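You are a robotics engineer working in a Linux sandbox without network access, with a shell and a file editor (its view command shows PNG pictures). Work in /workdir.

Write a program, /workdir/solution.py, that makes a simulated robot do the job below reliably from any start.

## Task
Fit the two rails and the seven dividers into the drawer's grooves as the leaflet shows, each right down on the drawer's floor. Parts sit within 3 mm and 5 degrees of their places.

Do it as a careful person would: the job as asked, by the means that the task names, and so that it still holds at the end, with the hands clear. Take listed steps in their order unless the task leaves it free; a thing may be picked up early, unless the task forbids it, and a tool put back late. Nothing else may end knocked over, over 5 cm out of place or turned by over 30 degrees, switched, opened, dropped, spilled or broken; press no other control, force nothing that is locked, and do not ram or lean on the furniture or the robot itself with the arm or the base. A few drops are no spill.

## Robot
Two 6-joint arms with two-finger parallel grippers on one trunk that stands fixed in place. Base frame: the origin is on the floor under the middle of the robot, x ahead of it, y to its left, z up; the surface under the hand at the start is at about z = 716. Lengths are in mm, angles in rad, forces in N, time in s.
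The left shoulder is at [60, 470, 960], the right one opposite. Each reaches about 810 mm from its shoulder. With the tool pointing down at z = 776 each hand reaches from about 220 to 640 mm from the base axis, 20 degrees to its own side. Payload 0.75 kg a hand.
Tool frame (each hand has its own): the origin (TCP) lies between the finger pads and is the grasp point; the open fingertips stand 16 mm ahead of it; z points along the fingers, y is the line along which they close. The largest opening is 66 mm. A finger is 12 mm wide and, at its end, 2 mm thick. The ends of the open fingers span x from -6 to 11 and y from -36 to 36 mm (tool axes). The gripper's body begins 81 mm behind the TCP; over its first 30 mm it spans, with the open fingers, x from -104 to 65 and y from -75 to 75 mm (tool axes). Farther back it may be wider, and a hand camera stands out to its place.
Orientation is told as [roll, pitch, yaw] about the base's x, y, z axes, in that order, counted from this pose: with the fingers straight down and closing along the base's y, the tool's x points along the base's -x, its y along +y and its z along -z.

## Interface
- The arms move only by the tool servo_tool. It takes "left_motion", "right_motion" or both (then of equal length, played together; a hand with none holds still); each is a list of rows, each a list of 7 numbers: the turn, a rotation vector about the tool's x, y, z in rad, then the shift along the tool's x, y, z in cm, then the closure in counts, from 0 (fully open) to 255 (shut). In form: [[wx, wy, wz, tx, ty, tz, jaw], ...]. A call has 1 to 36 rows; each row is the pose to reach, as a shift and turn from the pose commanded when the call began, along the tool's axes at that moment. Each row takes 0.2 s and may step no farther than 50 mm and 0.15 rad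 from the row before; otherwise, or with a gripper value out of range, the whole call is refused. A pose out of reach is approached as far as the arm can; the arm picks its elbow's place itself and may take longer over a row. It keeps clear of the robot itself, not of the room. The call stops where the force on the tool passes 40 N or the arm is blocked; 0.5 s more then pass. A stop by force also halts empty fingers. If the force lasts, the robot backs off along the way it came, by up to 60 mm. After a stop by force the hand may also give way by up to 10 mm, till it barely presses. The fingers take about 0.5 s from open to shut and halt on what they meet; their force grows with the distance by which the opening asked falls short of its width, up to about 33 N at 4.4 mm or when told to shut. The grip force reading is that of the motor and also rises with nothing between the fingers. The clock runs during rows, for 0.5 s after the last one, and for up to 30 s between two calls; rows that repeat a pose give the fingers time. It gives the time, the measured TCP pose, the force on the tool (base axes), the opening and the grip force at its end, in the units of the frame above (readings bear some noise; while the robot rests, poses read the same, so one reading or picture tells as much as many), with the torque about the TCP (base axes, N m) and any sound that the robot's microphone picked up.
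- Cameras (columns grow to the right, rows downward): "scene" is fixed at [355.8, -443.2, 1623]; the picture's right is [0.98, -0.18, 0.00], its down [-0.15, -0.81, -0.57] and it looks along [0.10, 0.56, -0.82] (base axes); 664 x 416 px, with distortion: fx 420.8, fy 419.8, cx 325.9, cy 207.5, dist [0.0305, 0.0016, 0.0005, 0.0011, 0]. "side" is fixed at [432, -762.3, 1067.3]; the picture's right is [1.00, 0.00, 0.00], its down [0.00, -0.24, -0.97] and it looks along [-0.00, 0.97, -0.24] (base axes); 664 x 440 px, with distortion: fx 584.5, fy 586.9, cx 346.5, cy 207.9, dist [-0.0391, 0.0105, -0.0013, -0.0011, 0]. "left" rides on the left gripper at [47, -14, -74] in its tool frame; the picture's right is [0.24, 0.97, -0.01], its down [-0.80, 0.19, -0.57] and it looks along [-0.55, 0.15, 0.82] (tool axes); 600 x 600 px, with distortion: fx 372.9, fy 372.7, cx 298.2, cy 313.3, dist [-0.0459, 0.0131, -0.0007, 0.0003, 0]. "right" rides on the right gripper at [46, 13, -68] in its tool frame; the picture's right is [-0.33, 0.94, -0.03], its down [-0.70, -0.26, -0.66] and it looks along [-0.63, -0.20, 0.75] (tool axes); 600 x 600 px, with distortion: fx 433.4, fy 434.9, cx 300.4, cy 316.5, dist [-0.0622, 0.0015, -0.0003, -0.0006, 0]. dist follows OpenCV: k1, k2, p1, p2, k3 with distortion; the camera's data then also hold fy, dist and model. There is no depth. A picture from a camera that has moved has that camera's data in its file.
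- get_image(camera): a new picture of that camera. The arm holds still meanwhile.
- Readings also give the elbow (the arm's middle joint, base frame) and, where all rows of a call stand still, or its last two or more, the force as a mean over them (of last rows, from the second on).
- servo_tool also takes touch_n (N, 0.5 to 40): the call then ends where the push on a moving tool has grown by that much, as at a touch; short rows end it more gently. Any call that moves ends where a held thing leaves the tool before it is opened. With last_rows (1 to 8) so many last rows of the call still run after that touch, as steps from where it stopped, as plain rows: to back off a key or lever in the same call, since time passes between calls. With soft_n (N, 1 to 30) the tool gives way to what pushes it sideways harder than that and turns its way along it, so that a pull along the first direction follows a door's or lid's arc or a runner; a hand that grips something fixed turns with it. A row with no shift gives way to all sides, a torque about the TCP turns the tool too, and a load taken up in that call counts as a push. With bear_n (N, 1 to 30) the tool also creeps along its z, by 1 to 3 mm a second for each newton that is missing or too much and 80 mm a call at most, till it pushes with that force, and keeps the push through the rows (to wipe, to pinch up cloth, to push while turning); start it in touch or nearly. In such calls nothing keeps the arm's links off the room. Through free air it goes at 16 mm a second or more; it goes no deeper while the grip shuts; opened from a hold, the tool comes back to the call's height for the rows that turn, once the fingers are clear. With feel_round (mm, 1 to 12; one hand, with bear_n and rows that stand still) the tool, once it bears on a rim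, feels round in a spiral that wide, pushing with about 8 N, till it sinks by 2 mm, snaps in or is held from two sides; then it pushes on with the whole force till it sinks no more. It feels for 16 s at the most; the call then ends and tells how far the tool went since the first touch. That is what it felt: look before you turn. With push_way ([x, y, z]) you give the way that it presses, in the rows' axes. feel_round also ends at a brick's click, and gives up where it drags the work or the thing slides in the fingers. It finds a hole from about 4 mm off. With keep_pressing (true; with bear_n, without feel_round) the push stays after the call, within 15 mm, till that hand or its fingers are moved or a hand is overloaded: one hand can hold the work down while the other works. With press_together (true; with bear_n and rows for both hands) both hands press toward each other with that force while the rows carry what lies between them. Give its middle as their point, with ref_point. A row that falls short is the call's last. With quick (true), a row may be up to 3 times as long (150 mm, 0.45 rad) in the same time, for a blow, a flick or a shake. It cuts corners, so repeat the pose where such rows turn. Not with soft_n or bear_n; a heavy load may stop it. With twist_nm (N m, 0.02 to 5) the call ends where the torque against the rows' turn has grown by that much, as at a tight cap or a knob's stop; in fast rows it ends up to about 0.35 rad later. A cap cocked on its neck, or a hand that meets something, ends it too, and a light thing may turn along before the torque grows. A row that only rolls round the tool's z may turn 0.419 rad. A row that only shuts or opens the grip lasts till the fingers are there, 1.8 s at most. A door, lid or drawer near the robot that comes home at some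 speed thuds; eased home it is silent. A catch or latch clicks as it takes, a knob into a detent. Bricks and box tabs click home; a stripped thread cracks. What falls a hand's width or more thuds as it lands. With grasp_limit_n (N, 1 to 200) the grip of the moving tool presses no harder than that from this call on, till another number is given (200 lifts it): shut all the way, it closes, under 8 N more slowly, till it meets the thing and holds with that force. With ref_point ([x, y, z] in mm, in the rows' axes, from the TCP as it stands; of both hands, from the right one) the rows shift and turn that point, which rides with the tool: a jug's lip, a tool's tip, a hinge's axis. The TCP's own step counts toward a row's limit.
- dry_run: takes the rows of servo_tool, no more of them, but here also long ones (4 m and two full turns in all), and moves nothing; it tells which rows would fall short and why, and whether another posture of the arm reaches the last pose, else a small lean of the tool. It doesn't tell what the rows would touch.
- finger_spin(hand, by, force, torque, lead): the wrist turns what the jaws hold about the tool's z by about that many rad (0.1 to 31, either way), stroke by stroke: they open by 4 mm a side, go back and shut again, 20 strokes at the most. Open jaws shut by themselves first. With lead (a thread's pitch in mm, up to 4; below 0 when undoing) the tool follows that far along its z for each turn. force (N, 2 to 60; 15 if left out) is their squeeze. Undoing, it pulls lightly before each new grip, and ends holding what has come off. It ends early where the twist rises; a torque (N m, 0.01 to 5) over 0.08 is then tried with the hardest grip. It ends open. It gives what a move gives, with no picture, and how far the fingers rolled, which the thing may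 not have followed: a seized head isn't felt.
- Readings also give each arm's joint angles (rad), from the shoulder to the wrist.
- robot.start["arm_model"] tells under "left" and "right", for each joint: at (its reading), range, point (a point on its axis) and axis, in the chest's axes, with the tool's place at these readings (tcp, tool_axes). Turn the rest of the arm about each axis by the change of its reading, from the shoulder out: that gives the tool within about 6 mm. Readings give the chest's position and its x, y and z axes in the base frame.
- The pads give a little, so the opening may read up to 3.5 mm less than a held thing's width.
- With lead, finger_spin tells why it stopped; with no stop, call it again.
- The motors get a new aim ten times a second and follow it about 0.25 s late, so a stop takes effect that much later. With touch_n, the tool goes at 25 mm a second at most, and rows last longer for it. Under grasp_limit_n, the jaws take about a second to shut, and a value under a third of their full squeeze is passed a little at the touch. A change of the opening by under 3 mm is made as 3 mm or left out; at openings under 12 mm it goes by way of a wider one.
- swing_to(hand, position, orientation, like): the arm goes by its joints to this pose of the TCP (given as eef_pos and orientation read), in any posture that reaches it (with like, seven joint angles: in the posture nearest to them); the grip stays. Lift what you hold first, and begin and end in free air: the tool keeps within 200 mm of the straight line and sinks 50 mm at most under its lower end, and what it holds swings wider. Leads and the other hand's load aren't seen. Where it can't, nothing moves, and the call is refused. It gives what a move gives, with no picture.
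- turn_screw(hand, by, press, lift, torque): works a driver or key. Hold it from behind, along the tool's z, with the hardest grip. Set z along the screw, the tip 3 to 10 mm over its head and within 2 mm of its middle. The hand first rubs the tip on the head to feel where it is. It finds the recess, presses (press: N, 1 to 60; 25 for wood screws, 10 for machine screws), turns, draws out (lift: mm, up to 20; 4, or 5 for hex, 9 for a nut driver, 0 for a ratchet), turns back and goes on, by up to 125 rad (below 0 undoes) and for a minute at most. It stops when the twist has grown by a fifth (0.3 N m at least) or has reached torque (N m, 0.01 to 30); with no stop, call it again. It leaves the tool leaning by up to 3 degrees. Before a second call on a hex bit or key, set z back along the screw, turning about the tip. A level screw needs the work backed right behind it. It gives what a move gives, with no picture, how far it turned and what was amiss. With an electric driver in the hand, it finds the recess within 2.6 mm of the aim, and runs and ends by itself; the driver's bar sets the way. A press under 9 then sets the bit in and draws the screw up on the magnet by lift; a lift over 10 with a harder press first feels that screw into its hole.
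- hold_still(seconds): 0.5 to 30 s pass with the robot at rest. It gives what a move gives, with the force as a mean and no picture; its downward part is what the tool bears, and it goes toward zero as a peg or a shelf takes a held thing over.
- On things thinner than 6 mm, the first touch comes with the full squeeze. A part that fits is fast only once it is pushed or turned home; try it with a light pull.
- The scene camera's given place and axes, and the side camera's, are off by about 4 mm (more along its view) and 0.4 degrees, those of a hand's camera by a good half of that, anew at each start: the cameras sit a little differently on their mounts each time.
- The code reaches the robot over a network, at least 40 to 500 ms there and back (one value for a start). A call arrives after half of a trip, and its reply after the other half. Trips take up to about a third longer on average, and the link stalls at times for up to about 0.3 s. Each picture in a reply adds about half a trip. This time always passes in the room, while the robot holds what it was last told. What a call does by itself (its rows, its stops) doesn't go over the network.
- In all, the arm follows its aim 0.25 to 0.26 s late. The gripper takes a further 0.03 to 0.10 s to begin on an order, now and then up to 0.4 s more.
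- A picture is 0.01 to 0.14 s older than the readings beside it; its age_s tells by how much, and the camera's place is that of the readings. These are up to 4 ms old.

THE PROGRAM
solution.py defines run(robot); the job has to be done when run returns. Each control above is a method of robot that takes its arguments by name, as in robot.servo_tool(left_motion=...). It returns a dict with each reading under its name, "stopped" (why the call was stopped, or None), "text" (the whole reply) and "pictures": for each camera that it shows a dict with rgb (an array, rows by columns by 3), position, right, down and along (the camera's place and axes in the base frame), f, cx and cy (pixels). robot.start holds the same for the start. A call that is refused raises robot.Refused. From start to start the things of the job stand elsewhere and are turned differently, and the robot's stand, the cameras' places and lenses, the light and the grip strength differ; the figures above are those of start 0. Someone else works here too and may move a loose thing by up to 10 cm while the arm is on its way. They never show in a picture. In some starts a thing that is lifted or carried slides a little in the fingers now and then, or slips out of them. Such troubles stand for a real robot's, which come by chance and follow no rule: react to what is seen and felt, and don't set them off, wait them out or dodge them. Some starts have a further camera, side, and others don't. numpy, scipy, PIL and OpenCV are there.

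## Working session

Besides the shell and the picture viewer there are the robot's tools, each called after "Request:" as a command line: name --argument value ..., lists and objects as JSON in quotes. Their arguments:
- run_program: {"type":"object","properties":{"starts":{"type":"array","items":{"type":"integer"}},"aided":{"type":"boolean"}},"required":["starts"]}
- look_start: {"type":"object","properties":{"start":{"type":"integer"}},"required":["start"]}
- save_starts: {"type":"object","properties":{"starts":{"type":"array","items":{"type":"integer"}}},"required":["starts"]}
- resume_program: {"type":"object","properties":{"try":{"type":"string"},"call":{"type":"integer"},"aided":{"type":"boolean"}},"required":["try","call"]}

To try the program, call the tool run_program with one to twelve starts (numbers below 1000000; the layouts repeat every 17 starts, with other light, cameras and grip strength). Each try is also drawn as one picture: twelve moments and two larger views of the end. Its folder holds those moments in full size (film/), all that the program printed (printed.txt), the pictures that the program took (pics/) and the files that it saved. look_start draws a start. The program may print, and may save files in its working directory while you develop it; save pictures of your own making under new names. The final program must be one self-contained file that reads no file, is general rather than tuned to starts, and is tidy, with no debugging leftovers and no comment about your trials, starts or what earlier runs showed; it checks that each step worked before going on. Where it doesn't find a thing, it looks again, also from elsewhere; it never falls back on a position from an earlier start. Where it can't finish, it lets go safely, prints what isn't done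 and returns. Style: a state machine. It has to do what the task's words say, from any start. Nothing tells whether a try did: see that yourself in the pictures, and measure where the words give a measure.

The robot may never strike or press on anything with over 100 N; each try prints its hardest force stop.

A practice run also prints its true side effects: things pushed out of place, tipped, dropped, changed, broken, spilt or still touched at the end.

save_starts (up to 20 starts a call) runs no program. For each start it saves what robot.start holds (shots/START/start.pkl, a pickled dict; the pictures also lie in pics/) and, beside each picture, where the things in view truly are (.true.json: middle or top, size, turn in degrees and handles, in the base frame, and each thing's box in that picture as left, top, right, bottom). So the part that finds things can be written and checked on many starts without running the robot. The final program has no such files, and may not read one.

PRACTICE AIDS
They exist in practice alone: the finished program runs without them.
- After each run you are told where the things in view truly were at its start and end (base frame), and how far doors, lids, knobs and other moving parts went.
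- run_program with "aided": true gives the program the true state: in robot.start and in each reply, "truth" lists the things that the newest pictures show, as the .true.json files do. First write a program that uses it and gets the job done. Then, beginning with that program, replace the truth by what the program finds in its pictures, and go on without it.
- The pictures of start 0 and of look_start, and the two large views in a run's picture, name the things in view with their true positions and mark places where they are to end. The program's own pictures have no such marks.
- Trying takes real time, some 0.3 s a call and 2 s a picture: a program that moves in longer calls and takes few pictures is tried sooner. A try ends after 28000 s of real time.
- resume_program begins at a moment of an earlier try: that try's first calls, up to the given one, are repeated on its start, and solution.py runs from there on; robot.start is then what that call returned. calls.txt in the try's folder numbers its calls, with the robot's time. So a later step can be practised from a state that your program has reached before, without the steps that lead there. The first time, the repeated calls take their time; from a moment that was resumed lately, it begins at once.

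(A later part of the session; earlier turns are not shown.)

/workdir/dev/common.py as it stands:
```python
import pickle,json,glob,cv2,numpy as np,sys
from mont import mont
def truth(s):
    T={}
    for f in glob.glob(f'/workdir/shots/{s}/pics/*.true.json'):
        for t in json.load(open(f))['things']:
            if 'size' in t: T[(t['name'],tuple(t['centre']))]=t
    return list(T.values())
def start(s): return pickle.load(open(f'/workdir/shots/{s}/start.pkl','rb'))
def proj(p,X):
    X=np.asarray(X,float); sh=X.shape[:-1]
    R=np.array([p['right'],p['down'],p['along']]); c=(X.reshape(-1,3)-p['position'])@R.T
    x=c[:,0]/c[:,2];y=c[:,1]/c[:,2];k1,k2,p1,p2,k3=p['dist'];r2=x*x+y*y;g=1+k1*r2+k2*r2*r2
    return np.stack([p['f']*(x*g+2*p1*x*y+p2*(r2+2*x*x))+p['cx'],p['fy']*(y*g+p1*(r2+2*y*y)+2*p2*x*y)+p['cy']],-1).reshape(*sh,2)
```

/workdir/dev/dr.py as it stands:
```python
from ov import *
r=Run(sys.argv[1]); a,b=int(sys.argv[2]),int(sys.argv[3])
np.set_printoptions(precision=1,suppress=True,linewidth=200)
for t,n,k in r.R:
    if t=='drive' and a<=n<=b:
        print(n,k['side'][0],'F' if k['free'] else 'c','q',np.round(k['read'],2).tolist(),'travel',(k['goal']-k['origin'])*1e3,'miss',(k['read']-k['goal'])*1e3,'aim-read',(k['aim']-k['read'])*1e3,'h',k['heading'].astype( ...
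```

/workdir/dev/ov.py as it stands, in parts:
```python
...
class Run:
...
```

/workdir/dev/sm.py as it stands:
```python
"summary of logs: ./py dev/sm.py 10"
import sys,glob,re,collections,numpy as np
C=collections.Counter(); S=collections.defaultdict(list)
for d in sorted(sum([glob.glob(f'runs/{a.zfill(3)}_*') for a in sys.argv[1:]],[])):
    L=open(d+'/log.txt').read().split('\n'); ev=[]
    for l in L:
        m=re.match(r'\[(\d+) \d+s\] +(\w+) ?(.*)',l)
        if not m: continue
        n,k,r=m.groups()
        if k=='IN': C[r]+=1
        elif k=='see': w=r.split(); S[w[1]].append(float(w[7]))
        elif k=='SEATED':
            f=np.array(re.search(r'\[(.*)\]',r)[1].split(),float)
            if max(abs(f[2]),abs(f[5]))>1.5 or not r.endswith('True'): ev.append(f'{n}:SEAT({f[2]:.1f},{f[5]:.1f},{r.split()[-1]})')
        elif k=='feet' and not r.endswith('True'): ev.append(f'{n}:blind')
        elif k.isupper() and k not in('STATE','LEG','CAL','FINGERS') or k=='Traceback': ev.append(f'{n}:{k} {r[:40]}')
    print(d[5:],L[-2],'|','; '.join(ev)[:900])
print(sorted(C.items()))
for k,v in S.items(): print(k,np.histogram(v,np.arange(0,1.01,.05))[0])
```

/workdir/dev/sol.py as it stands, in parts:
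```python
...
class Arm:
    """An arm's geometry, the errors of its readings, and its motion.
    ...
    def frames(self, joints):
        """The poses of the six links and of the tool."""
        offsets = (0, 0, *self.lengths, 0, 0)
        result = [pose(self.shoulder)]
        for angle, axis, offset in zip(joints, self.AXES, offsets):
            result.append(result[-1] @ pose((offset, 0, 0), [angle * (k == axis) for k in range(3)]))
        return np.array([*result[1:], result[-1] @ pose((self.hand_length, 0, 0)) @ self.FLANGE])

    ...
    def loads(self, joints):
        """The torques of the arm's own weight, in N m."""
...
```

```bash
cd /workdir && ./lg 19 201 60 262 | cut -c1-190
```

```text
[60 157s] set down [-2.4 1.2 3.43 2.47 13.61 -0.87]
[65 164s] STATE plan rail 2
[65 164s] LEG rail 2 right 0.97 grasp [-18. 0. -1.29 0. -0.64 0. ] from [ 70.39 130.48 858.78] to slot gap 0
[65 164s] STATE approach rail 2
[68 175s] STATE pick rail 2
[73 185s] grasp miss [-0.68 2.25 -0.75 -7.3 -4.18 -1.5 ]
[74 186s] width 11.00
[75 190s] STATE carry rail 2
[79 204s] jolt rail 0.52 0.63 [ -0.38 -1.73 -1.37 -19.4 48.48 -0.92]
[80 204s] feet [ -2.56 -3.78 112.79 -2.96 -3.01 97.36] over rims [53.32 37.89] in hand [-0.26 -0.17 -4.79 -8.91 52.24 0.48] True
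[80 204s] STATE align rail 2
[83 209s] feet [-1.71 2.69 58.51 -1.97 0.86 70.93] over rims [-0.95 11.46] in hand [-0.52 -0.25 -5.02 -6.73 52.44 -0.04] True
[83 209s] miss [-2.83 2.81 -5.93]
[84 212s] miss [ 1.45 -1.26 4.72]
[85 214s] miss [0.38 0.73 1.96]
[86 216s] miss [0.69 0.86 2.47]
[87 217s] STATE enter_lead rail 2
[90 220s] feet [ 1.22 -0.67 50.47 0.77 -1.72 66.85] over rims [-8.99 7.39] in hand [-0.45 -0.27 -5.15 -9.27 54.33 -1.18] True
[90 220s] IN rail 0 0
[90 220s] STATE enter_tail rail 2
[91 224s] slid [-0.67 0.94 45.53 -1.05 1.57 60.62]
[94 226s] feet [ 0.31 -0.2 44.42 0.25 -0.27 50.23] over rims [-15.04 -9.23] in hand [ -0.69 -0.27 -5.05 -14.38 54.34 0.41] True
[94 226s] IN rail 1 0
[94 226s] STATE lower rail 2
[97 230s] feet [ 0.13 -0.63 41.35 0.12 -0.73 44.21] over rims [-18.1 -15.24] in hand [ -0.84 -0.22 -4.73 -19.36 52.07 1.8 ] True
[99 234s] jolt rail 0.10 0.50 [ -3.03 -0.54 4.46 -16.15 -27.56 -7.71]
[100 234s] feet [ 1.14 -0.76 17.3 0.76 -0.52 32.31] over rims [-42.15 -27.15] in hand [ -3.3 0.15 -0.59 -33.26 24.88 -5.65] True
[102 238s] jolt rail 0.02 0.49 [ -4.39 -0.93 4.23 -16.52 -26.99 -7.06]
[103 238s] feet [ 1.02 -0.76 17.14 0.65 -0.19 32.22] over rims [-42.32 -27.24] in hand [ -7.26 0.19 3.72 -46.95 -0.59 -12.76] True
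[103 238s] ROCK rail 1
[107 249s] feet [ 0.6 -1.21 45.3 0.54 0.39 39.6 ] over rims [-14.16 -19.86] in hand [ -8.1 0.05 3.68 -40.5 26.88 -16.63] True
[107 249s] STUCK 45.30 1.21
[107 249s] STATE lift_out rail 2
[108 254s] STATE carry rail 2
[108 254s] REGRASP True False
[108 254s] STATE set_down rail 2
[113 274s] jolt rail 0.47 0.65 [-2.47 0.35 -3.77 76.18 30.23 18.56]
[114 274s] in hand [-10.38 -0.22 0.02 29.72 57.19 1.21]
[117 282s] set down [ 1.21 0.1 2.4 -0.45 -7.75 1.56]
[122 289s] STATE plan rail 2
[122 289s] LEG rail 2 right 0.99 grasp [-18. 0. -1.3 0. -0.64 0. ] from [ 70.16 131.39 858.36] to slot gap 0
[122 289s] STATE approach rail 2
[124 292s] jolt rail 0.51 0.61 [ 1.5 -1.11 0.16 -15.03 -2.73 -1.85]
[124 292s] STATE pick rail 2
[129 302s] grasp miss [-0.94 -0.38 -0.84 0.29 -1.49 4.63]
[130 303s] width 11.00
[131 307s] STATE carry rail 2
[136 325s] feet [ -1.48 -0.1 106.13 -1.49 1.93 105.02] over rims [46.68 45.56] in hand [ -0.84 -0.02 -0.82 -10.96 3.63 1.72] True
[136 325s] STATE align rail 2
[139 329s] feet [ 1.24 -1.7 67.86 0.81 -1.61 84.03] over rims [ 8.41 24.57] in hand [ -1.15 0. -0.63 -12.49 1.57 2.33] True
[139 329s] miss [ 0.41 -1.36 3.4 ]
[140 332s] miss [ 0.58 -0.92 2.22]
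[141 334s] miss [ 0.61 -0.63 1.96]
[141 334s] STATE enter_lead rail 2
[144 337s] feet [-0.06 -0.79 47.05 -0.34 -0.95 60.11] over rims [-12.4 0.66] in hand [ -1.36 0.05 -0.74 -16.39 13.01 4.23] True
[144 337s] IN rail 0 0
[144 337s] STATE enter_tail rail 2
[145 340s] slid [-0.77 -0.95 44.65 -1.09 -0.46 58.56]
[148 343s] feet [-0.8 -0.66 42.92 -0.86 -0.59 48.71] over rims [-16.53 -10.74] in hand [ -1.51 0.12 -0.74 -20.35 9.94 6.21] True
[148 343s] IN rail 1 0
[148 343s] STATE lower rail 2
[151 346s] feet [ 0.63 -1. 37.73 0.62 -0.63 40.33] over rims [-21.72 -19.12] in hand [ -1.23 0.13 -0.63 -23.92 10.29 7. ] True
[153 351s] jolt rail 0.11 0.52 [ -4.6 -0.36 5.13 -8.4 -30.47 -5.29]
[154 351s] feet [ 1.52 -1.62 18.01 0.98 -0.47 36. ] over rims [-41.44 -23.45] in hand [ -5.76 0.11 4.35 -31.53 -19.69 1.17] True
[154 351s] ROCK rail 1
[158 361s] feet [-0.56 -0.61 23.1 -0.58 0.12 19.77] over rims [-36.35 -39.68] in hand [ -5.93 0.05 4.23 -37.59 -2.71 0.83] True
[158 361s] ROCK rail 1
[161 369s] feet [ 0.26 -0.44 8.99 0.26 -0.04 9.08] over rims [-50.46 -50.37] in hand [ -6.44 0.04 4.21 -41.74 6.36 0.21] True
[161 369s] ROCK rail 1
[162 372s] TEXT servo_tool stopped in row 7 (right hand): the force on the tool passed its limit at 40 N (the readings are from after the stop); the commanded pose is now the measured one ['
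[162 372s] TROUBLE the right arm was stopped: stopped in row 7 (right hand): the force on the tool passed its limit at 40 N (the readings are from after the stop); the commanded pose is now 
[162 372s] STATE back_off rail 2
[166 379s] STATE carry rail 2
[169 388s] jolt rail 0.36 0.65 [ 0.92 -0.58 -0.19 5.05 -68.75 -9.31]
[170 388s] jolt rail 0.37 0.66 [ 1.75 0.13 -1.38 18.53 -12.65 10.71]
[170 388s] feet [ 5.76 1.79 91.52 4.52 1.67 118.87] over rims [32.07 59.42] in hand [ -4.04 -0.09 2.52 -19.72 -73.27 4.7 ] True
[170 388s] STATE align rail 2
[173 393s] feet [-2.24 2.42 64.09 -2.48 1.29 76.08] over rims [ 4.64 16.63] in hand [ -5.94 -0.29 2.87 -16.64 -62.05 -0.96] True
[173 393s] miss [-3.29 2.35 -0.37]
[174 397s] miss [ 0.06 2.17 -0.28]
[175 398s] miss [-0.97 0.99 -5.47]
[176 400s] miss [-2.05 2.08 -6.51]
[177 402s] STATE enter_lead rail 2
[180 405s] jolt rail 0.18 0.59 [-0.83 0. -0.68 15.8 -5.77 5.02]
[180 405s] feet [-1.44 -0.45 49.75 -1.54 1.52 57.48] over rims [-9.7 -1.97] in hand [ -6.9 -0.26 2.57 -6.52 -38.33 6.25] True
[180 405s] IN rail 0 0
[180 405s] STATE enter_tail rail 2
[181 410s] slid [-1.48 0.15 46.54 -1.84 1.14 61.19]
[184 413s] jolt rail 0.47 0.65 [-0.49 -0.02 -0.7 10.9 -0.61 -1.27]
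[184 413s] feet [ 0. -0.23 44.03 -0.03 -0.19 48.6 ] over rims [-15.42 -10.85] in hand [ -6.66 -0.28 2.42 -4.71 -37.03 5.96] True
[184 413s] IN rail 1 0
[184 413s] STATE lower rail 2
[187 417s] jolt rail 0.20 0.66 [-0.38 -0.03 -0.61 11.13 -3.03 -0.29]
[187 417s] feet [ 0.18 -0.39 38.43 0.18 -0.15 39.2 ] over rims [-21.02 -20.26] in hand [ -6.74 -0.24 2.52 -5.01 -39.21 7.97] True
[190 422s] jolt rail 0.54 0.71 [ 0.2 0.05 -0.16 6.89 -5.43 2.8 ]
[190 422s] feet [ 1.19 -1.74 3.24 0.96 -0.38 14.92] over rims [-56.21 -44.53] in hand [ -6.86 -0.17 3.03 -4.03 -66.59 10.64] True
[193 427s] jolt rail 0.33 0.70 [ 0.02 0.07 -0.48 11.53 -1.51 0.94]
[193 427s] feet [ 0.24 -1.84 22.91 0.23 0.22 21.3 ] over rims [-36.54 -38.15] in hand [ -7.11 -0.11 2.94 0.96 -50.05 9.84] True
[193 427s] ROCK rail 1
[196 437s] jolt rail 0.49 0.70 [-0.4 -0.03 -0.22 5.19 -7.45 0.58]
[196 437s] feet [-0.1 -1. 12.06 -0.11 -0.07 13.63] over rims [-47.39 -45.82] in hand [ -7.65 -0.18 2.87 -2.31 -45.61 9.42] True
[196 437s] ROCK rail 1
[199 446s] jolt rail 0.43 0.73 [-0.1 -0.02 0.09 9.46 -4.83 1.24]
[199 446s] feet [ 1.04 -1.41 9.59 0.73 -0.06 23.41] over rims [-49.86 -36.04] in hand [ -8.94 -0.18 3.61 0.72 -77.06 9.89] True
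[199 446s] STUCK 23.41 1.41
[199 446s] STATE lift_out rail 2
[200 453s] STATE carry rail 2
[200 453s] REGRASP True True
[200 453s] STATE set_down rail 2
[203 463s] in hand [ -9. -0.27 3.46 1.8 -79.99 1.32]
[207 473s] set down [ 2.54 -1.17 1. 0.28 -3.36 5.41]
[212 481s] jolt rail 0.58 0.70 [ 0.89 -0.69 1.09 -10.6 -8.3 -5.2 ]
[212 481s] STATE plan rail 2
[212 481s] LEG rail 2 right 1.18 grasp [-18. 0. 4.69 0. -0.64 0. ] from [ 69.8 133.43 858.19] to slot gap 0
[212 481s] STATE approach rail 2
[214 484s] STATE pick rail 2
[219 492s] jolt rail 0.48 0.67 [ 0.37 -0.19 0.16 -25.68 -2.12 2.68]
[220 496s] grasp miss [-1.3 -0.09 -0.97 -0.56 -4.32 -2.97]
[221 497s] width 11.00
[222 500s] STATE carry rail 2
[226 518s] jolt rail 0.49 0.62 [ -0.76 -1.05 -2.21 -21.52 56.67 -8.21]
[227 518s] jolt rail 0.30 0.67 [ 0.38 0.34 -0.45 13.5 -9.36 9.64]
[227 518s] feet [ -3.78 0.01 108.31 -4.11 2.92 94.41] over rims [48.86 34.96] in hand [-1.55 -0.18 -4.41 -6.79 56.15 1.65] True
[227 518s] STATE align rail 2
[230 523s] jolt rail 0.41 0.70 [-0.05 -0.07 -0.93 11.67 -2.17 0.51]
[230 523s] feet [-1.52 2.24 63.53 -1.74 1.96 75.02] over rims [ 4.08 15.57] in hand [-2.17 -0.37 -5.12 -2.19 65.72 -2.46] True
[230 523s] miss [-2.15 1.92 -0.98]
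[231 528s] miss [ 1.4 -0.22 -0.92]
[232 529s] miss [ 0.57 0.53 -1.27]
[232 529s] STATE enter_lead rail 2
[234 532s] jolt rail 0.43 0.56 [ -0.53 -0.64 -0.01 -15.54 56.48 -1.34]
[235 532s] feet [ 2.42 1.43 56.99 2.42 1.71 57.99] over rims [-2.46 -1.46] in hand [ -2.84 -0.09 -5.57 -14.54 121.84 -1.93] True
[238 540s] feet [ 0.5 -1.18 49.16 0.21 -2.46 62.25] over rims [-10.29 2.8 ] in hand [ -3.29 -0.11 -5.72 -18.1 134.63 -4.74] True
[238 540s] IN rail 0 1.50
[238 540s] STATE enter_tail rail 2
[239 542s] slid [-0.94 0.51 47.14 -1.29 0.89 61.6 ]
[242 545s] feet [ 0.39 -0.49 45.76 0.36 -0.49 50.15] over rims [-13.69 -9.29] in hand [ -2.9 -0.05 -5.68 -19.26 138.41 -4.36] True
[242 545s] IN rail 1 0
[242 545s] STATE lower rail 2
[245 548s] feet [ 0.53 -0.32 38.95 0.47 -0.68 44.69] over rims [-20.5 -14.76] in hand [ -2.99 0.05 -5.12 -17.69 126.21 -2.51] True
[248 551s] feet [ 0.83 -0.3 33.4 0.8 -0.58 37.93] over rims [-26.05 -21.52] in hand [ -2.65 0.13 -4.92 -16.21 115.46 -1.5 ] True
[251 555s] feet [ 0.92 -0.57 0.54 0.8 -0.02 8.92] over rims [-58.91 -50.52] in hand [ -2.84 0.08 -4.5 -20.31 93.91 -1.26] True
[254 558s] jolt rail 0.41 0.71 [ 1.1 -0.18 0.51 1.09 -17.5 6.67]
[254 558s] feet [ 2.62 -2.12 -2.09 2.27 1.52 12. ] over rims [-61.54 -47.45] in hand [ -1.79 -0.11 -3.8 -23.91 54.34 4.45] True
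[254 558s] ROCK rail 1
[257 567s] jolt rail 0.41 0.73 [ 1.03 0.1 -0.04 9.72 -13.41 9.4 ]
[257 567s] feet [ 1.99 -1.68 -1.57 1.94 1.14 3.08] over rims [-61.02 -56.36] in hand [ -1.81 -0.12 -3.97 -16.54 50.34 9.62] True
[261 577s] STATE check rail 2
```

```bash
cd /workdir && cat > dev/kp.py <<'E'
from ov import *
np.set_printoptions(precision=2,suppress=True,linewidth=200)
for name in sys.argv[1:]:
  r=Run(name)
  for arm in r.w.arms:
    for t,n,k in r.R:
        if t=='drive' and k['side']==arm.side:
            c=r.C[n-1][2]; F=np.array(c[arm.side+'_ft_force']);T=np.array(c[arm.side+'_torque'])
            fr=arm.frames(k['read']); ax=fr[range(6),:3,Arm.AXES]
            J=np.cross(ax,fr[6,:3,3]-fr[:6,:3,3])/1000
            x=k['aim']-k['read']-k['lead'][:,0]*arm.loads(k['read'])-k['lead'][:,2]
            if np.linalg.norm(k['err'])>9: print(name,arm.side[0],n,'q',k['read'][1:5],'d',np.round(x*1e3),'tau',-(J@F+ax@T),'F',F,'T',T)
E
./py dev/kp.py 019_167 019_201 019_180 019_164| cut -c1-220; ./py dev/sm.py 14 | grep -i "rock\|stuck" | cut -c1-400;  ./py dev/sm.py 12 | grep -i "rock\|stuck" | cut -c1-400
```

```text
019_167 l 9 q [-1.25  1.71 -0.41  0.56] d [  8. -29.   4. -10. -12.  15.] tau [ 0.05 -0.01  2.23  0.21  1.16  0.01] F [ 5.7 -5.3  0.1] T [0.06 0.05 0.01]
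019_167 l 502 q [-0.22  0.52  1.13  0.56] d [  1. -11.  26.   9. -15. -20.] tau [ 0.98  0.47  1.15 -0.15  0.79  0.01] F [ 5.  -6.4 -0.5] T [0.13 0.03 0.24]
019_167 l 508 q [-0.22  0.54  1.16  0.52] d [  9.  -5.  17.   0.  -8. -10.] tau [ 2.27  0.82  1.21 -0.2   0.92 -0.09] F [ 2.8 -6.7  0.2] T [ 0.21 -0.02  0.2 ]
019_167 l 552 q [-0.23  0.51  1.02  0.58] d [  1.  -8.  26.  19. -12. -23.] tau [ 1.36  0.82  1.18 -0.15  0.83 -0.02] F [ 3.2 -5.4  0.2] T [ 0.1  -0.02  0.13]
019_167 l 595 q [-0.25  0.44  0.84  0.66] d [ -0.  27. -15. -15.   7.  29.] tau [-1.42  0.73 -0.05 -0.19 -0.58 -0.02] F [-1.9  4.3  1.5] T [-0.04 -0.02 -0.09]
019_167 l 612 q [-0.2   0.43  0.84  0.64] d [  3. -14.  30.   3. -17. -15.] tau [ 1.74  0.7   1.85 -0.07  1.72  0.01] F [  8.6 -10.7  -1.1] T [0.13 0.13 0.15]
019_167 l 623 q [-0.22  0.49  0.8   0.53] d [  7.  20.   3. -10.   1.   8.] tau [ 1.89  4.11  2.76 -0.19  0.89  0.08] F [ 0.5 -4.3  5.3] T [0.16 0.14 0.29]
019_167 l 626 q [-0.25  0.5   0.77  0.56] d [-10. -21.   2.  -1.   2.  -2.] tau [ 0.37 -2.36  0.07  0.14  1.    0.09] F [ 8.8 -8.2 -5.1] T [-0.03 -0.02  0.12]
019_167 l 704 q [-0.21  0.48  0.92  0.5 ] d [11. 28. -6.  4.  0. -2.] tau [-0.22  5.43  1.11 -0.2  -1.41  0.13] F [-14.7  12.5  10.3] T [-0.03 -0.05  0.24]
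019_167 l 708 q [-0.16  0.3   0.67  0.65] d [ -3.   3.   1. -10.  -1.  -1.] tau [ 0.7   0.77  1.33 -0.21  1.11 -0.07] F [ 6.8 -7.2 -0.3] T [ 0.23 -0.02  0.19]
019_167 l 716 q [-0.22  0.59  1.39  0.47] d [ 1. -8. 15. -8. -8.  3.] tau [ 0.25 -1.39 -0.01  0.    0.48  0.02] F [ 4.9 -4.7 -3.1] T [ 0.   -0.11  0.12]
019_167 r 162 q [-0.19  0.21  0.17  1.4 ] d [ 3.  8. -2. -1. -6.  1.] tau [ 0.21 -3.32 -3.64  0.43 -3.07  0.14] F [-11.2 -10.3  -1.9] T [-0.09 -0.06  0.13]
019_167 r 173 q [-0.16  0.26  0.2   1.29] d [  4.  38. -17.  -6.  -1.   5.] tau [-0.36  1.66 -1.49 -0.16 -3.22  0.07] F [-14.3 -11.7   7.5] T [ 0.16 -0.09  0.05]
019_167 r 178 q [-0.26  0.19  0.19  1.43] d [ 1.  3. 18. -0. -7. -3.] tau [-0.2  -1.98 -2.33  0.02 -2.12  0.03] F [-8.3 -6.8 -1.6] T [0.09 0.01 0.04]
019_201 l 9 q [-0.92  1.5  -1.03  0.61] d [  4. -33.   1.  -3.  -9.   4.] tau [-0.39 -0.44  2.01  0.38  1.04  0.03] F [ 6.9 -5.6 -1.6] T [ 0.05  0.1  -0.04]
019_201 l 296 q [-0.76  1.6  -2.38  0.57] d [ -2.  19. -24. -27.  21.  31.] tau [ 0.52  1.32 -0.63 -0.14 -0.46  0.07] F [-4.6  3.8  3.1] T [-0.07  0.06 -0.03]
019_201 l 648 q [-0.22  0.46  0.79  0.58] d [ 10.  32. -19. -15.   4.  13.] tau [-0.25  5.2   0.83 -0.2  -1.68  0.12] F [-14.7  12.5  10.4] T [0.08 0.06 0.29]
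019_201 l 673 q [-0.24  0.54  0.96  0.53] d [ -3.  29. -16.  -4.  12.  -5.] tau [-1.    2.5  -0.25 -0.22 -1.42 -0.09] F [-9.8 10.   5.8] T [ 0.11 -0.08  0.03]
019_201 l 703 q [-1.68  1.86  0.02  1.36] d [  2. -12.  34. -13. -15.   7.] tau [0.42 0.11 2.06 0.26 1.2  0.05] F [ 4.6 -4.5  1.8] T [0.08 0.02 0.05]
019_201 r 98 q [-0.24  0.51  0.74  0.93] d [  3.  43.  -2.  -9. -29.  -5.] tau [-0.26  6.84 -0.12 -0.38 -4.04  0.01] F [-22.4 -16.   16.7] T [-0.14  0.19  0.16]
019_201 r 101 q [-0.18  0.39  0.69  0.99] d [  6.  41.   0. -15. -23.   4.] tau [ 0.26  7.01  1.08 -0.55 -3.14  0.02] F [-17.5 -13.5  15.7] T [-0.15  0.15  0.14]
019_201 r 105 q [-0.15  0.24  0.61  1.11] d [  3.  21.   0.   7. -27.  -7.] tau [-1.74 -1.63 -3.81  0.08 -4.79 -0.21] F [-22.9 -13.5   3.3] T [-0.11  0.22 -0.11]
019_201 r 152 q [-0.21  0.44  0.67  0.96] d [  6.  48. -11. -16. -17.   6.] tau [-0.16  8.05  1.02 -0.68 -3.67  0.01] F [-20.3 -14.9  18.1] T [-0.15  0.29  0.23]
019_201 r 188 q [-0.15  0.34  0.57  1.  ] d [  2.   9. -18.  -1.  -3.   4.] tau [2.13 3.03 2.74 0.01 1.68 0.05] F [9.8 2.9 2.5] T [-0.21  0.28  0.23]
019_201 r 191 q [-0.15  0.28  0.52  1.06] d [  5.   8. -43.  -0.  -7.  10.] tau [-1.21 -5.02 -5.67  0.47 -4.68  0.02] F [-21.2 -13.6  -1.7] T [0.2  0.07 0.11]
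019_201 r 197 q [-0.16  0.32  0.56  1.01] d [  5.  12. -44.  -8.   8.  13.] tau [ 2.37  1.76  2.19  0.23  1.85 -0.  ] F [11.3  3.7  0.4] T [-0.27  0.31  0.18]
019_201 r 200 q [-0.27  0.28  0.5   1.18] d [  2.   2. -41.   1.  18.   5.] tau [ 1.59 -1.38  0.68  0.43  2.05  0.02] F [11.3  5.3 -3.5] T [-0.01  0.04  0.05]
019_201 r 285 q [-1.23  1.48  0.28  1.08] d [ -5. -18.  40.  14.  -9. -26.] tau [ 0.4  -0.14  1.87 -0.04  1.33  0.06] F [1.5 6.9 0.2] T [-0.02  0.03  0.08]
019_201 r 299 q [-0.46  0.68  0.32  1.09] d [-4.  3.  1. -0. -3.  1.] tau [ 0.34  0.91  1.74 -0.03  1.23 -0.03] F [5.7 4.1 0.4] T [-0.17  0.07 -0.01]
019_201 r 724 q [-0.24  0.28 -0.29  1.29] d [ -3.  29. -33.   2.  23.   1.] tau [-0.08  1.85  1.83  0.2   1.28  0.02] F [5.4 3.8 1.7] T [-0.05  0.05  0.  ]
019_201 r 727 q [-0.23  0.26 -0.3   1.3 ] d [ 4. -8. -1. -4.  4.  7.] tau [-0.81 -0.21  0.95 -0.23  1.53  0.03] F [ 6.4  5.8 -1.9] T [-0.01  0.09  0.02]
019_201 r 728 q [-0.22  0.24 -0.3   1.31] d [-0. -8. 11. -4. -9.  4.] tau [-0.07 -0.33  0.46 -0.07  0.9   0.01] F [ 4.5  3.2 -1.4] T [-0.02  0.12 -0.01]
019_201 r 730 q [-0.22  0.25 -0.3   1.3 ] d [  3. -15.   1.  -1.   2.   6.] tau [-0.61  1.87  2.8   0.14  2.78  0.07] F [11.6  8.9  0.1] T [-0.07  0.04  0.05]
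019_201 r 735 q [-0.25  0.28 -0.29  1.32] d [ -0.  -4. -36.  -2.  20.  -2.] tau [-1.32  0.92  2.8  -0.12  3.32  0.01] F [13.4 11.5 -1.9] T [-0.07  0.   -0.02]
019_180 l 9 q [-1.04  1.59  1.14  0.76] d [ -4. -30.   0.  12.  -4.  -3.] tau [ 0.33 -0.53  1.99 -0.51  1.09 -0.03] F [ 3.4 -8.3 -1.2] T [0.09 0.04 0.04]
019_180 l 505 q [-0.27  0.55  0.9   0.61] d [  0.  -4.  15.  -0. -13.  -4.] tau [ 1.1   0.26  1.17 -0.13  0.93 -0.01] F [ 4.9 -6.8 -0.8] T [0.17 0.   0.22]
019_180 l 508 q [-0.28  0.58  0.87  0.56] d [ -1.  20.   4.   7. -10. -13.] tau [-1.08  3.03 -0.23 -0.11 -1.61  0.02] F [-10.2  10.8   6.8] T [0.09 0.08 0.12]
019_180 l 511 q [-0.26  0.54  0.85  0.6 ] d [ 11.  -6.  20.   2. -22.   3.] tau [ 2.58  1.88  1.5  -0.07  0.7  -0.05] F [ 0.1 -5.4  2.4] T [0.34 0.13 0.31]
019_180 l 514 q [-0.26  0.53  0.85  0.61] d [ 10.  23.  15.  15. -26. -20.] tau [ 0.34  4.97  0.61 -0.23 -1.72 -0.08] F [-13.4  10.8  10.3] T [0.36 0.26 0.24]
019_180 l 518 q [-0.25  0.53  0.87  0.59] d [ -3.   1.  24.  22. -24. -27.] tau [ 0.48  1.11 -0.07 -0.06 -0.57 -0.1 ] F [-4.4  2.8  2.7] T [0.24 0.09 0.12]
019_180 l 522 q [-0.25  0.57  0.98  0.55] d [ -5.   3.  19.  17. -18. -28.] tau [ 1.18  1.84  1.31 -0.3   0.35 -0.12] F [ 0.4 -2.9  2.4] T [ 0.29 -0.02  0.21]
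019_180 r 560 q [-0.33  0.46 -0.34  1.18] d [  4.   4.  10.  -4. -11.   1.] tau [-0.91  2.04  2.34  0.08  1.49 -0.06] F [6.  6.1 1.9] T [-0.18  0.13 -0.15]
019_164 l 527 q [-0.47  0.66  0.02  1.3 ] d [  0.  -1. -13.  -0.  11.  -3.] tau [ 0.22  0.8   2.44  0.03  2.04 -0.09] F [ 8.5 -6.1 -0.7] T [ 0.    0.04 -0.09]
019_164 r 32 q [-0.59  1.44  2.11  0.6 ] d [ 1. 22.  2. -7. -0. -1.] tau [-0.48  3.75  1.28 -0.11 -0.84 -0.01] F [-2.8 -1.8  7.5] T [-0.34  0.12 -0.02]
014_start150 [593 1300s] real 2642.09 cpu 202.89 | 102:ROCK rail 1; 105:ROCK rail 1; 471:MISSED medium 1; 472:LEADOUT medium; 490:MISSED medium 0; 502:MISSED medium 0; 528:ROCK medium 1; 575:ROCK medium 1
014_start163 [557 1197s] real 2534.34 cpu 202.99 | 169:ROCK rail 1; 172:ROCK rail 2; 175:ROCK rail 2; 179:ROCK rail 3; 183:ROCK rail 3; 485:MISSED medium 1
012_start104 [546 1134s] real 2631.68 cpu 169.36 | 114:SEAT(0.0,-4.0,True); 293:blind; 293:STUCK False; 318:blind; 318:STUCK False; 339:blind; 339:STUCK False; 358:blind; 358:STUCK False; 359:REGRASP False
012_start105 [473 1002s] real 2379.41 cpu 153.82 | 97:ROCK rail 6; 106:SEAT(4.3,0.8,True); 106:PRESS True; 201:SEAT(0.5,1.6,True); 408:ROCK medium 6; 456:ROCK medium 6
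012_start111 [468 1038s] real 2345.03 cpu 148.80 | 77:MISSED rail 1; 84:ROCK rail 6; 93:SEAT(0.9,-6.7,True); 121:STUCK False; 122:REGRASP True; 162:SEAT(-9.4,-3.6,True); 209:SEAT(-4.0,-1.8,True)
012_start112 [635 1438s] real 2940.10 cpu 211.33 | 159:LEADOUT rail; 171:LEADOUT rail; 183:LEADOUT rail; 184:REGRASP False; 230:SEAT(-4.7,-3.7,True); 380:STUCK True; 381:REGRASP True; 472:SEAT(-0.1,1.7,True); 554:LEADOUT medium; 626:SEAT(1.6,0.6,True)
012_start116 [533 1150s] real 2595.06 cpu 168.62 | 305:blind; 305:STUCK False; 450:LEADOUT medium; 524:SEAT(1.8,1.3,True)
012_start119 [508 1121s] real 2472.19 cpu 172.91 | 114:SEAT(-4.3,-5.1,True); 177:SEAT(-3.4,-3.0,True); 270:SEAT(-2.9,-2.6,True); 310:LEADOUT short; 325:LEADOUT short; 385:ROCK short 6; 388:ROCK short 12
012_start133 [600 1225s] real 2767.12 cpu 171.04 | 102:ROCK rail 6; 166:SEAT(4.2,4.3,True); 166:PRESS True; 456:MISSED medium 1; 457:LEADOUT medium; 475:MISSED medium 0; 496:MISSED medium 0; 497:TROUBLE the left arm does not reach; 499:REGRASP False; 537:MISSED medium 1; 544:ROCK medium 6
```

```bash
cd /workdir && cat > dev/kp.py <<'E'
from ov import *
np.set_printoptions(precision=2,suppress=True,linewidth=200)
for name in sys.argv[1:]:
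  r=Run(name)
  for arm in r.w.arms:
    A=[];Y=[]
    for t,n,k in r.R:
        if t=='drive' and k['side']==arm.side and k['read'][2]>0.5 and k['read'][4]>0.5:
            c=r.C[n-1][2]; F=np.array(c[arm.side+'_ft_force'])
            fr=arm.frames(k['read']); ax=fr[range(6),:3,Arm.AXES]
            J=np.c_[np.cross(ax,fr[6,:3,3]-fr[:6,:3,3])/1000,ax]; M=np.linalg.inv(J)[:3]
            x=k['aim']-k['read']; A.append(np.c_[M*x,(M*arm.loads(k['read']))[:,1:5]]); Y.append(-F)
    A=np.vstack(A);Y=np.concatenate(Y); b=np.linalg.lstsq(A,Y,rcond=None)[0]
    print(name,arm.side,b,np.std(Y-A@b),np.std(Y))
E
./py dev/kp.py 019_167 019_201 019_180 019_164 019_162| cut -c1-220
```

```text
019_167 left [ 39.31  85.26  41.07 -75.96 -78.69  28.82   0.14   0.03  -1.29  -1.95] 2.5485715281169408 4.8433313448447235
019_167 right [  44.09   77.76   58.55   22.34 -117.41  -37.83    0.22    0.14    0.08   -0.62] 2.496610703447229 4.786998126202114
019_201 left [ 23.46  64.95  48.03 -30.18 -50.28   1.77  -0.04  -0.09  -4.54  -4.61] 3.3853277492411116 5.621510602220043
019_201 right [ 46.48  87.02  28.6  -55.78 -62.39 -16.11   0.12   0.12  -0.05   1.15] 3.2194912864033287 5.111115926593303
019_180 left [  46.79   86.31   61.02   -7.31 -102.27  -21.36    0.25    0.16   -0.21   -0.43] 2.6760786074090848 4.964204246668479
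019_180 right [  31.75   74.77   52.87  -13.95 -114.42    8.04    0.15    0.09   -0.56   -1.01] 2.4467894826102388 4.041660939285747
019_164 left [ 48.16  89.98  60.24 -26.61 -99.81  -0.13   0.18   0.1   -1.32  -1.55] 2.212206126816584 3.7318836790675145
019_164 right [ 11.79  71.73  44.68 -20.42 -90.49  -1.16   0.1    0.12   0.44  -0.34] 2.5406654492942535 3.8166127809430863
019_162 left [  29.2    86.9    80.98  -20.88 -111.82    3.73    0.22    0.16   -0.52   -1.19] 1.762563652931114 3.976164809492735
019_162 right [ 29.19  73.02  70.36 -14.38 -92.21  10.19   0.17   0.19   0.41  -2.17] 2.4130210459347774 3.967554877839902
```

```bash
cd /workdir && ./py dev/dr.py 019_201 91 108 | cut -c1-260;  ./py dev/dr.py 019_201 149 163 | cut -c1-260; ./py dev/dr.py 019_201 185 200 | cut -c1-260; ./lg 19 167 140 182 | cut -c1-170; ./py dev/dr.py 019_167 146 178 | cut -c1-260
```

```text
91 r c q [0.46, -0.35, 0.63, 0.78, 0.9, -1.23] travel [-3.5  1.2  7.9  4.   4.7 -7.4] miss [ 2.4  1.4  3.6  2.4 -5.  -4.5] aim-read [ -7.3 -18.1  -9.9   5.7   5.4   1.3] h [-1  1  1  1  1 -1] err [-0.9  1.1 -1.9]
92 r c q [0.47, -0.32, 0.57, 0.72, 0.92, -1.18] travel [  9.   37.1 -66.5 -62.3  30.5  62.1] miss [ 0.6 -8.5 12.6  6.5 -8.  -7.5] aim-read [  3.8  -8.4 -33.2  -0.6   8.4   9.2] h [ 1  1 -1 -1  1  1] err [-0.4  0.4  2. ]
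95 r c q [0.47, -0.3, 0.55, 0.7, 0.93, -1.16] travel [  2.6  30.3 -39.7 -23.2  20.3  26.5] miss [  0.4 -12.2  13.7   0.9  -8.9  -5.9] aim-read [  4.   -4.9 -34.3   4.9   9.3   7.6] h [ 1  1 -1 -1  1  1] err [ 0.3 -0.2  3.5]
98 r c q [0.47, -0.24, 0.51, 0.74, 0.93, -1.19] travel [  0.   95.5 -39.8  21.1 -30.1 -31.6] miss [ -3.1 -31.3  -4.8   9.9  27.    2.5] aim-read [  2.8  14.1 -15.7  -1.9 -30.3  -5.7] h [ 0  1 -1  1 -1 -1] err [ 1.2  2.1 22.6]
101 r c q [0.47, -0.18, 0.39, 0.69, 0.99, -1.13] travel [   8.7   90.6 -113.9  -63.3   42.9   65.9] miss [ -1.5 -29.4  -7.1  14.   25.   -1.4] aim-read [  5.9  11.8 -13.4  -8.2 -24.6   3.1] h [ 1  1 -1 -1  1  1] err [ 1.   3.4 22.7]
105 r c q [0.48, -0.15, 0.24, 0.61, 1.11, -1.02] travel [   8.3   77.6 -155.4  -73.2   92.7   94.7] miss [  1.2 -36.3  -7.3  -7.7  28.9   9.3] aim-read [  3.2  -8.3 -13.4  13.5 -28.6  -7.6] h [ 1  1 -1 -1  1  1] err [ 0.5  1.7 24.9]
108 r c q [0.48, -0.24, 0.2, 0.59, 1.22, -0.96] travel [  0.  -93.5 -29.2 -27.8 104.7  69.8] miss [ -0.8   4.4 -10.7   2.3   2.9   1.5] aim-read [  0.6 -44.7 -10.1   3.5  -2.6   0.2] h [ 0 -1 -1 -1  1  1] err [0.7 0.3 1.1]
149 r c q [0.48, -0.26, 0.46, 0.64, 0.98, -1.08] travel [  5.7  31.2 -41.2 -24.3  16.6  25.4] miss [-1.4 -6.9 11.   7.6 -8.1 -9.9] aim-read [  5.5  -7.8 -31.2  -0.4   6.6  12.4] h [ 1  1 -1 -1  1  1] err [ 0.5 -0.2  1.7]
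152 r c q [0.48, -0.21, 0.44, 0.67, 0.96, -1.12] travel [  0.7  80.7 -23.5  16.2 -38.7 -29.2] miss [ -1.3 -35.9   2.9  17.6  14.7  -8.4] aim-read [  5.4  21.1 -23.   -7.6 -20.    5.1] h [ 1  1 -1  1 -1 -1] err [ 1.7  3.6 24. ]
156 r c q [0.49, -0.16, 0.32, 0.6, 1.04, -1.03] travel [  11.    65.7 -141.   -85.8   94.6  103.3] miss [ -1.   -5.7  12.    6.5  -6.9 -11.1] aim-read [  5.1  -9.3 -32.2   0.8   5.4  13.5] h [ 1  1 -1 -1  1  1] err [-0.  -0.1  0.4]
159 r c q [0.48, -0.14, 0.33, 0.63, 1.01, -1.06] travel [ -3.4  26.5  -3.3  23.5 -18.  -18.1] miss [ -0.8  -5.1  11.9  10.2 -11.5 -13.6] aim-read [  4.9 -15.5 -32.   -2.9  10.   16. ] h [ 1  1 -1 -1  1  1] err [0.6 0.5 0.6]
185 r c q [0.5, -0.21, 0.34, 0.55, 1.05, -0.99] travel [  3.   33.9 -42.2 -15.8  17.1  16.6] miss [ 0.8 -5.   4.1 -3.4 -2.2  1.9] aim-read [  3.2   6.6 -57.9   1.   17.7  10. ] h [ 1  1 -1 -1  1  1] err [0.2 0.  1.7]
188 r c q [0.5, -0.15, 0.34, 0.57, 1.0, -1.03] travel [  0.   77.  -15.3  17.9 -49.9 -31.8] miss [ -2.1 -22.5  11.2   3.4   2.3  -5.1] aim-read [  1.5  -1.8 -64.9  -1.5  10.8  14. ] h [ 0  1 -1  1 -1 -1] err [ 1.5 -0.  11.2]
191 r c q [0.51, -0.15, 0.28, 0.52, 1.06, -0.98] travel [  8.8  60.4 -98.7 -51.3  52.   56.2] miss [ -0.4 -57.1  35.8  -1.7   7.7  -8.1] aim-read [  4.4  -2.9 -89.7  -0.7   7.8  19.9] h [ 1  1 -1 -1  1  1] err [ 0.8  0.3 24.6]
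194 r c q [0.51, -0.16, 0.34, 0.55, 1.01, -1.01] travel [ -2.1  19.5  10.7  17.3 -24.6 -10.9] miss [ -0.7 -23.1  34.7   7.4 -20.  -16.2] aim-read [  4.7   5.  -88.5  -9.8  35.5  28.1] h [ 1  1 -1 -1  1  1] err [ 0.5 -0.3  4.5]
197 r c q [0.5, -0.16, 0.32, 0.56, 1.01, -1.01] travel [ -0.5  47.1 -49.8  -0.2  12.9  10.5] miss [ -0.5 -43.7  36.6   6.3  -6.8 -11. ] aim-read [  4.6   1.6 -90.4  -8.7  22.3  22.9] h [ 1  1 -1 -1  1  1] err [ 0.9  0.7 16.8]
200 r c q [0.5, -0.27, 0.28, 0.5, 1.18, -0.91] travel [   0.  -102.7 -112.7  -50.6  191.2  111.5] miss [ -2.2 -14.4  65.4  -2.7 -17.1  -3.6] aim-read [  1.6  -7.9 -87.3   0.4  32.5  15.4] h [ 0 -1 -1 -1  1  1] err [ -3.8  -4.9 -14. ]
[140 350s] miss [ 0.7 0.54 -1.5 ]
[140 350s] STATE enter_lead rail 1
[143 353s] feet [ 2.2 -0.01 48.03 1.72 -1.09 65.03] over rims [-11.41 5.59] in hand [-0.21 -0.09 -1.31 -3.6 3.9 -2.31] True
[143 353s] IN rail 0 0
[143 353s] STATE enter_tail rail 1
[144 358s] slid [-0.43 0.69 46.98 -0.86 1.23 63.1 ]
[147 360s] jolt rail 0.34 0.46 [ -0.77 0.17 0.46 9.71 -12.35 3.14]
[147 360s] feet [ 0.68 -0.52 46.1 0.55 -0.48 55.09] over rims [-13.35 -4.36] in hand [ -0.9 0.13 -0.46 -2.18 -10.34 0.94] True
[150 366s] feet [ 0.59 -0.55 46.33 0.57 -0.73 49.25] over rims [-13.12 -10.2 ] in hand [-0.2 0.09 -0.8 -8.57 -1.96 -1.13] True
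[150 366s] IN rail 1 1.50
[150 366s] STATE lower rail 1
[153 371s] jolt rail 0.39 0.59 [ -0.61 0.1 0.09 11.3 -12.23 3.73]
[153 371s] feet [ 0.49 -0.68 41.1 0.36 -0.17 49.88] over rims [-18.35 -9.57] in hand [ -0.98 0.26 0.12 -4.44 -26.2 3.33] True
[153 371s] ROCK rail 1
[156 380s] feet [ 1.26 -0.2 25.8 0.55 -0.38 46.6 ] over rims [-33.65 -12.84] in hand [ -0.79 0.34 1.84 -7.94 -93.34 4.91] True
[156 380s] ROCK rail 2
[159 393s] jolt rail 0.45 0.58 [ -0.41 -0.4 1.93 -14.94 -46.86 -4.8 ]
[160 393s] jolt rail 0.17 0.53 [-0.52 0.13 -0.57 15.25 -1.21 4.96]
[160 393s] feet [ 0.75 -0.75 26.79 0.29 -0.32 43.48] over rims [-32.65 -15.96] in hand [ -1.61 0.33 3.37 -7.01 -143.34 6.5 ] True
[160 393s] ROCK rail 3
[164 406s] jolt rail 0.27 0.56 [-0.35 0.1 -0.57 11.88 -4.9 5.7 ]
[164 406s] feet [ 0.46 -0.8 37.21 0.46 -0.39 37.51] over rims [-22.23 -21.93] in hand [ -2.03 0.35 2.97 -1.5 -132.51 9.27] True
[164 406s] ROCK rail 3
[168 419s] feet [ 0.4 -0.28 20.54 0.39 -1.64 19.66] over rims [-38.9 -39.78] in hand [ -2.33 0.27 2.53 -7.9 -127.23 7.92] True
[168 419s] ROCK rail 3
[172 432s] feet [ 0.63 -1.44 5.81 0.62 -0.28 5.55] over rims [-53.63 -53.89] in hand [ -3.77 0.25 2.46 -8.51 -117.11 7.94] True
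[172 432s] ROCK rail 3
[174 442s] jolt rail 0.56 0.66 [ -2.29 -0.2 0.84 -13.4 16.55 -6.64]
[175 442s] jolt rail 0.38 0.52 [ 0.41 0.06 -0.02 11.28 -5.91 5.7 ]
[175 442s] feet [ 1.58 -1.3 -0.46 1.58 -0.56 1.03] over rims [-59.89 -58.41] in hand [ -6.06 0.25 2.85 -9.84 -106.22 6.6 ] True
[179 452s] STATE check rail 1
[181 452s] SEATED rail 1 [ 0.46 -0.82 0.42 0.46 -0.97 0.5 ] True
[181 452s] STATE plan rail 1
[181 452s] STATE survey long divider in groove 2
148 r c q [0.62, -0.4, 0.6, 0.28, 1.12, -0.79] travel [  1.6  18.8 -16.2 -10.2  13.7   7.3] miss [  0.9 -12.3   7.8  -2.2  -6.3  -2.7] aim-read [  4.7  -9.8 -26.    1.    3.3   8. ] h [ 1  1 -1 -1  1  1] err [0.7 0.5 5.2]
151 r c q [0.62, -0.38, 0.57, 0.28, 1.14, -0.78] travel [ -2.4  30.7 -27.8   6.1  15.7   0. ] miss [  0.6 -10.8  -1.6  -2.7   7.3   5.5] aim-read [ -3.8 -11.5 -16.6   9.  -10.4  -3.9] h [-1  1 -1  1  1  0] err [0.3 0.3 6.9]
154 r c q [0.63, -0.35, 0.55, 0.26, 1.15, -0.77] travel [  7.9  35.9 -43.9 -25.6  26.3  21.1] miss [ -0.6 -10.6  23.7   0.3 -16.7  -2.3] aim-read [  6.2 -11.8 -41.9  -1.5  13.6   7.6] h [ 1  1 -1 -1  1  1] err [-0.5 -1.2 -0.7]
158 r c q [0.64, -0.28, 0.39, 0.21, 1.28, -0.72] travel [  14.6   94.  -180.3  -52.5  138.    47.7] miss [  0.4 -18.6  21.7  -3.4 -11.2  -0.2] aim-read [  5.3  -4.3 -39.9   2.2   8.1   5.5] h [ 1  1 -1 -1  1  1] err [ 0.3 -0.4  4.7]
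162 r c q [0.66, -0.19, 0.21, 0.17, 1.4, -0.68] travel [  11.7  102.5 -175.1  -35.5  117.    31.9] miss [  1.1 -20.   -5.9  -3.1   8.1   2.7] aim-read [  4.6 -27.1 -12.4   1.7 -11.2   2.6] h [ 1 -1 -1 -1  1  1] err [ 1.9  1.6 14.2]
166 r c q [0.66, -0.18, 0.22, 0.17, 1.37, -0.69] travel [ -1.7  20.2  28.7   6.6 -43.   -5.6] miss [ 1.  -3.1 -6.5 -2.7  7.3  1.5] aim-read [  4.7 -20.2 -11.8   1.4 -10.3   3.8] h [ 1  1 -1 -1  1  1] err [0.2 0.4 3.8]
170 r c q [0.65, -0.16, 0.25, 0.18, 1.32, -0.7] travel [ -3.3  24.5  20.1  12.  -39.5 -13.7] miss [  1.5 -15.3  12.1  -0.4  -7.9  -0.2] aim-read [  4.1  -8.  -30.4  -0.9   4.9   5.5] h [ 1  1 -1 -1  1  1] err [0.7 1.6 5.9]
173 r c q [0.65, -0.16, 0.26, 0.2, 1.29, -0.71] travel [ -2.7  33.2   2.7  10.1 -29.6  -3.9] miss [  0.9 -26.7   8.5   2.1   3.   -1.7] aim-read [  4.8   3.2 -26.7  -3.5  -6.    7. ] h [ 1  1 -1 -1  1  1] err [ 1.3  2.3 14.1]
176 r c q [0.65, -0.15, 0.24, 0.19, 1.31, -0.7] travel [0. 0. 0. 0. 0. 0.] miss [  0.6   6.4 -16.5  -2.8  14.3   1.2] aim-read [  0.6 -41.6   6.5   5.2 -19.6   0.5] h [0 0 0 0 0 0] err [-0.2 -0.2  0.9]
178 r F q [0.65, -0.26, 0.19, 0.19, 1.43, -0.68] travel [  0.  -90.6 -33.9  -3.6 123.4  17.1] miss [ -1.3 -15.3 -26.   -3.7   9.3   6.2] aim-read [  2.5 -31.6   7.7   2.3 -12.4  -0.9] h [ 0 -1 -1 -1  1  1] err [ 4.4  1.5 18. ]
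```

```bash
cd /workdir && cat > dev/kp.py <<'E'
from ov import *
np.set_printoptions(precision=2,suppress=True,linewidth=200)
for name in sys.argv[1:]:
  r=Run(name)
  for arm in r.w.arms:
    D=[]
    for t,n,k in r.R:
        if t=='drive' and k['side']==arm.side:
            c=r.C[n-1][2]; F=np.array(c[arm.side+'_ft_force'])
            fr=arm.frames(k['read']); ax=fr[range(6),:3,Arm.AXES]
            D.append((np.cross(ax,fr[6,:3,3]-fr[:6,:3,3])/1000,ax,k['aim']-k['read'],arm.loads(k['read']),F,k['heading'],k['free'],k['goal']-k['origin']))
    for w,lam in ((0,0),(0.1,0.02),(0.1,0.05),(0.3,.1),(1,.1)):
        A=[];Y=[]
        for Jv,ax,x,g,F,*_ in D:
            J=np.c_[Jv,ax*w]; M=(np.linalg.inv(J.T@J+np.eye(6)*(lam**2+1e-9))@J.T)[:3]
            A.append(np.c_[M*x,(M*g)[:,1:5]]); Y.append(-F)
        A=np.vstack(A);Y=np.concatenate(Y); b=np.linalg.lstsq(A,Y,rcond=None)[0]
        print(name,arm.side,w,lam,b,'%.2f %.2f'%(np.std(Y-A@b),np.std(Y)))
    o=[]
    for j in range(6):
        S=[(d[3][j],d[5][j],d[5][j]*abs(d[3][j]),d[2][j]) for d in D if d[6] and abs(d[7][j])>0.02]; S=np.array(S)
        b=np.linalg.lstsq(S[:,:3],S[:,3],rcond=None)[0]; o.append(f'{b*1e3} {np.std(S[:,3]-S[:,:3]@b)*1e3:.1f}')
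    print('  sag,fric,fric*load',*o)
E
./py dev/kp.py 019_180 019_162| cut -c1-260
```

```text
019_180 left 0 0 [ 70.26 139.97 254.66 216.83 203.86  -0.     0.32   0.54   3.6   -0.53] 2.93 5.27
019_180 left 0.1 0.02 [  48.76  110.68   52.59  -17.5  -102.25  -27.21    0.31    0.12   -0.38   -0.32] 3.03 5.27
019_180 left 0.1 0.05 [ 45.45 152.16 105.62  16.48 209.93 -29.29   0.29   0.06  -2.58  -3.13] 3.02 5.27
019_180 left 0.3 0.1 [ 55.13 177.22 129.36  -8.74  26.62 -35.42   0.41   0.1   -1.2   -1.99] 3.37 5.27
019_180 left 1 0.1 [ 52.28 166.87 132.84  -6.29 -90.83 -18.74   0.45   0.24   0.4   -0.19] 3.29 5.27
  sag,fric,fric*load [0.   5.88 0.  ] 2.1 [-2.77  4.2   1.  ] 3.3 [-2.45 16.25 -2.65] 5.9 [-16.55   3.46  -9.61] 4.8 [-5.64 -0.31  8.23] 3.9 [29.75  3.06 51.29] 5.3
019_180 right 0 0 [ 41.54 129.55 255.84   9.25 215.19   0.     0.28   0.61  -0.29   1.48] 2.62 4.31
019_180 right 0.1 0.02 [ 35.35  88.82  37.64   7.85 -86.16  32.29   0.19   0.04   0.14  -1.21] 2.89 4.31
019_180 right 0.1 0.05 [ 33.12 127.16  82.41 -19.46 148.2   32.75   0.26   0.14  -0.8   -0.42] 2.80 4.31
019_180 right 0.3 0.1 [ 37.15 137.5   92.12  -9.77  31.36  22.85   0.29   0.16  -0.08  -0.99] 2.96 4.31
019_180 right 1 0.1 [ 39.1  128.05  94.34 -15.41 -68.65  18.7    0.28   0.18  -0.11  -0.89] 2.91 4.31
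  sag,fric,fric*load [0.   5.11 0.  ] 2.9 [-2.59  5.97  0.73] 3.2 [-2.58  7.84 -0.26] 5.2 [-8.96  2.07  3.57] 3.4 [-10.07   1.49  -2.85] 4.3 [-69.88   3.24  40.45] 3.7
019_162 left 0 0 [ 42.28 108.46 317.86 -19.39 262.88   0.     0.21   0.54   2.17   2.82] 2.02 3.96
019_162 left 0.1 0.02 [  32.86   99.54   87.65  -16.39 -103.23    8.77    0.25    0.15   -1.1    -1.74] 1.85 3.96
019_162 left 0.1 0.05 [ 34.93 128.53 115.48 -96.1   53.39   1.13   0.28   0.12  -1.8   -0.92] 2.11 3.96
019_162 left 0.3 0.1 [ 40.34 139.28 136.37 -46.61 -42.1    4.88   0.32   0.16  -2.32  -2.04] 2.12 3.96
019_162 left 1 0.1 [ 36.92 131.92 133.57   3.71 -96.46   4.83   0.32   0.2   -1.22  -1.9 ] 1.97 3.96
  sag,fric,fric*load [0.  4.5 0. ] 1.6 [-2.77  3.94  0.97] 2.3 [-2.12  4.75  0.5 ] 3.6 [-10.3    2.43  -1.52] 3.9 [-8.92  0.26  8.94] 3.6 [ 0.23  6.26 40.57] 3.8
019_162 right 0 0 [ 44.51 118.67 280.71  54.84 232.3    0.     0.25   0.72  -0.58   2.33] 2.25 3.94
019_162 right 0.1 0.02 [ 28.82  88.84  73.92 -25.78 -81.25  22.43   0.21   0.21   1.6   -1.3 ] 2.47 3.94
019_162 right 0.1 0.05 [ 33.21 123.79 107.66  25.15 136.24  23.17   0.26   0.23   2.48   1.24] 2.34 3.94
019_162 right 0.3 0.1 [ 36.99 136.65 122.75  10.42  22.73  13.3    0.3    0.28   1.75  -0.3 ] 2.41 3.94
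019_162 right 1 0.1 [ 37.78 128.85 121.24 -10.85 -56.79   9.04   0.29   0.3    0.88  -1.07] 2.36 3.94
  sag,fric,fric*load [0.   4.88 0.  ] 2.3 [-2.48  2.86  1.07] 2.6 [-2.34  4.78  0.67] 3.9 [-8.36  2.94 -2.05] 3.9 [-10.44   1.82   0.38] 3.6 [-70.19   3.73 -46.86] 4.7
```

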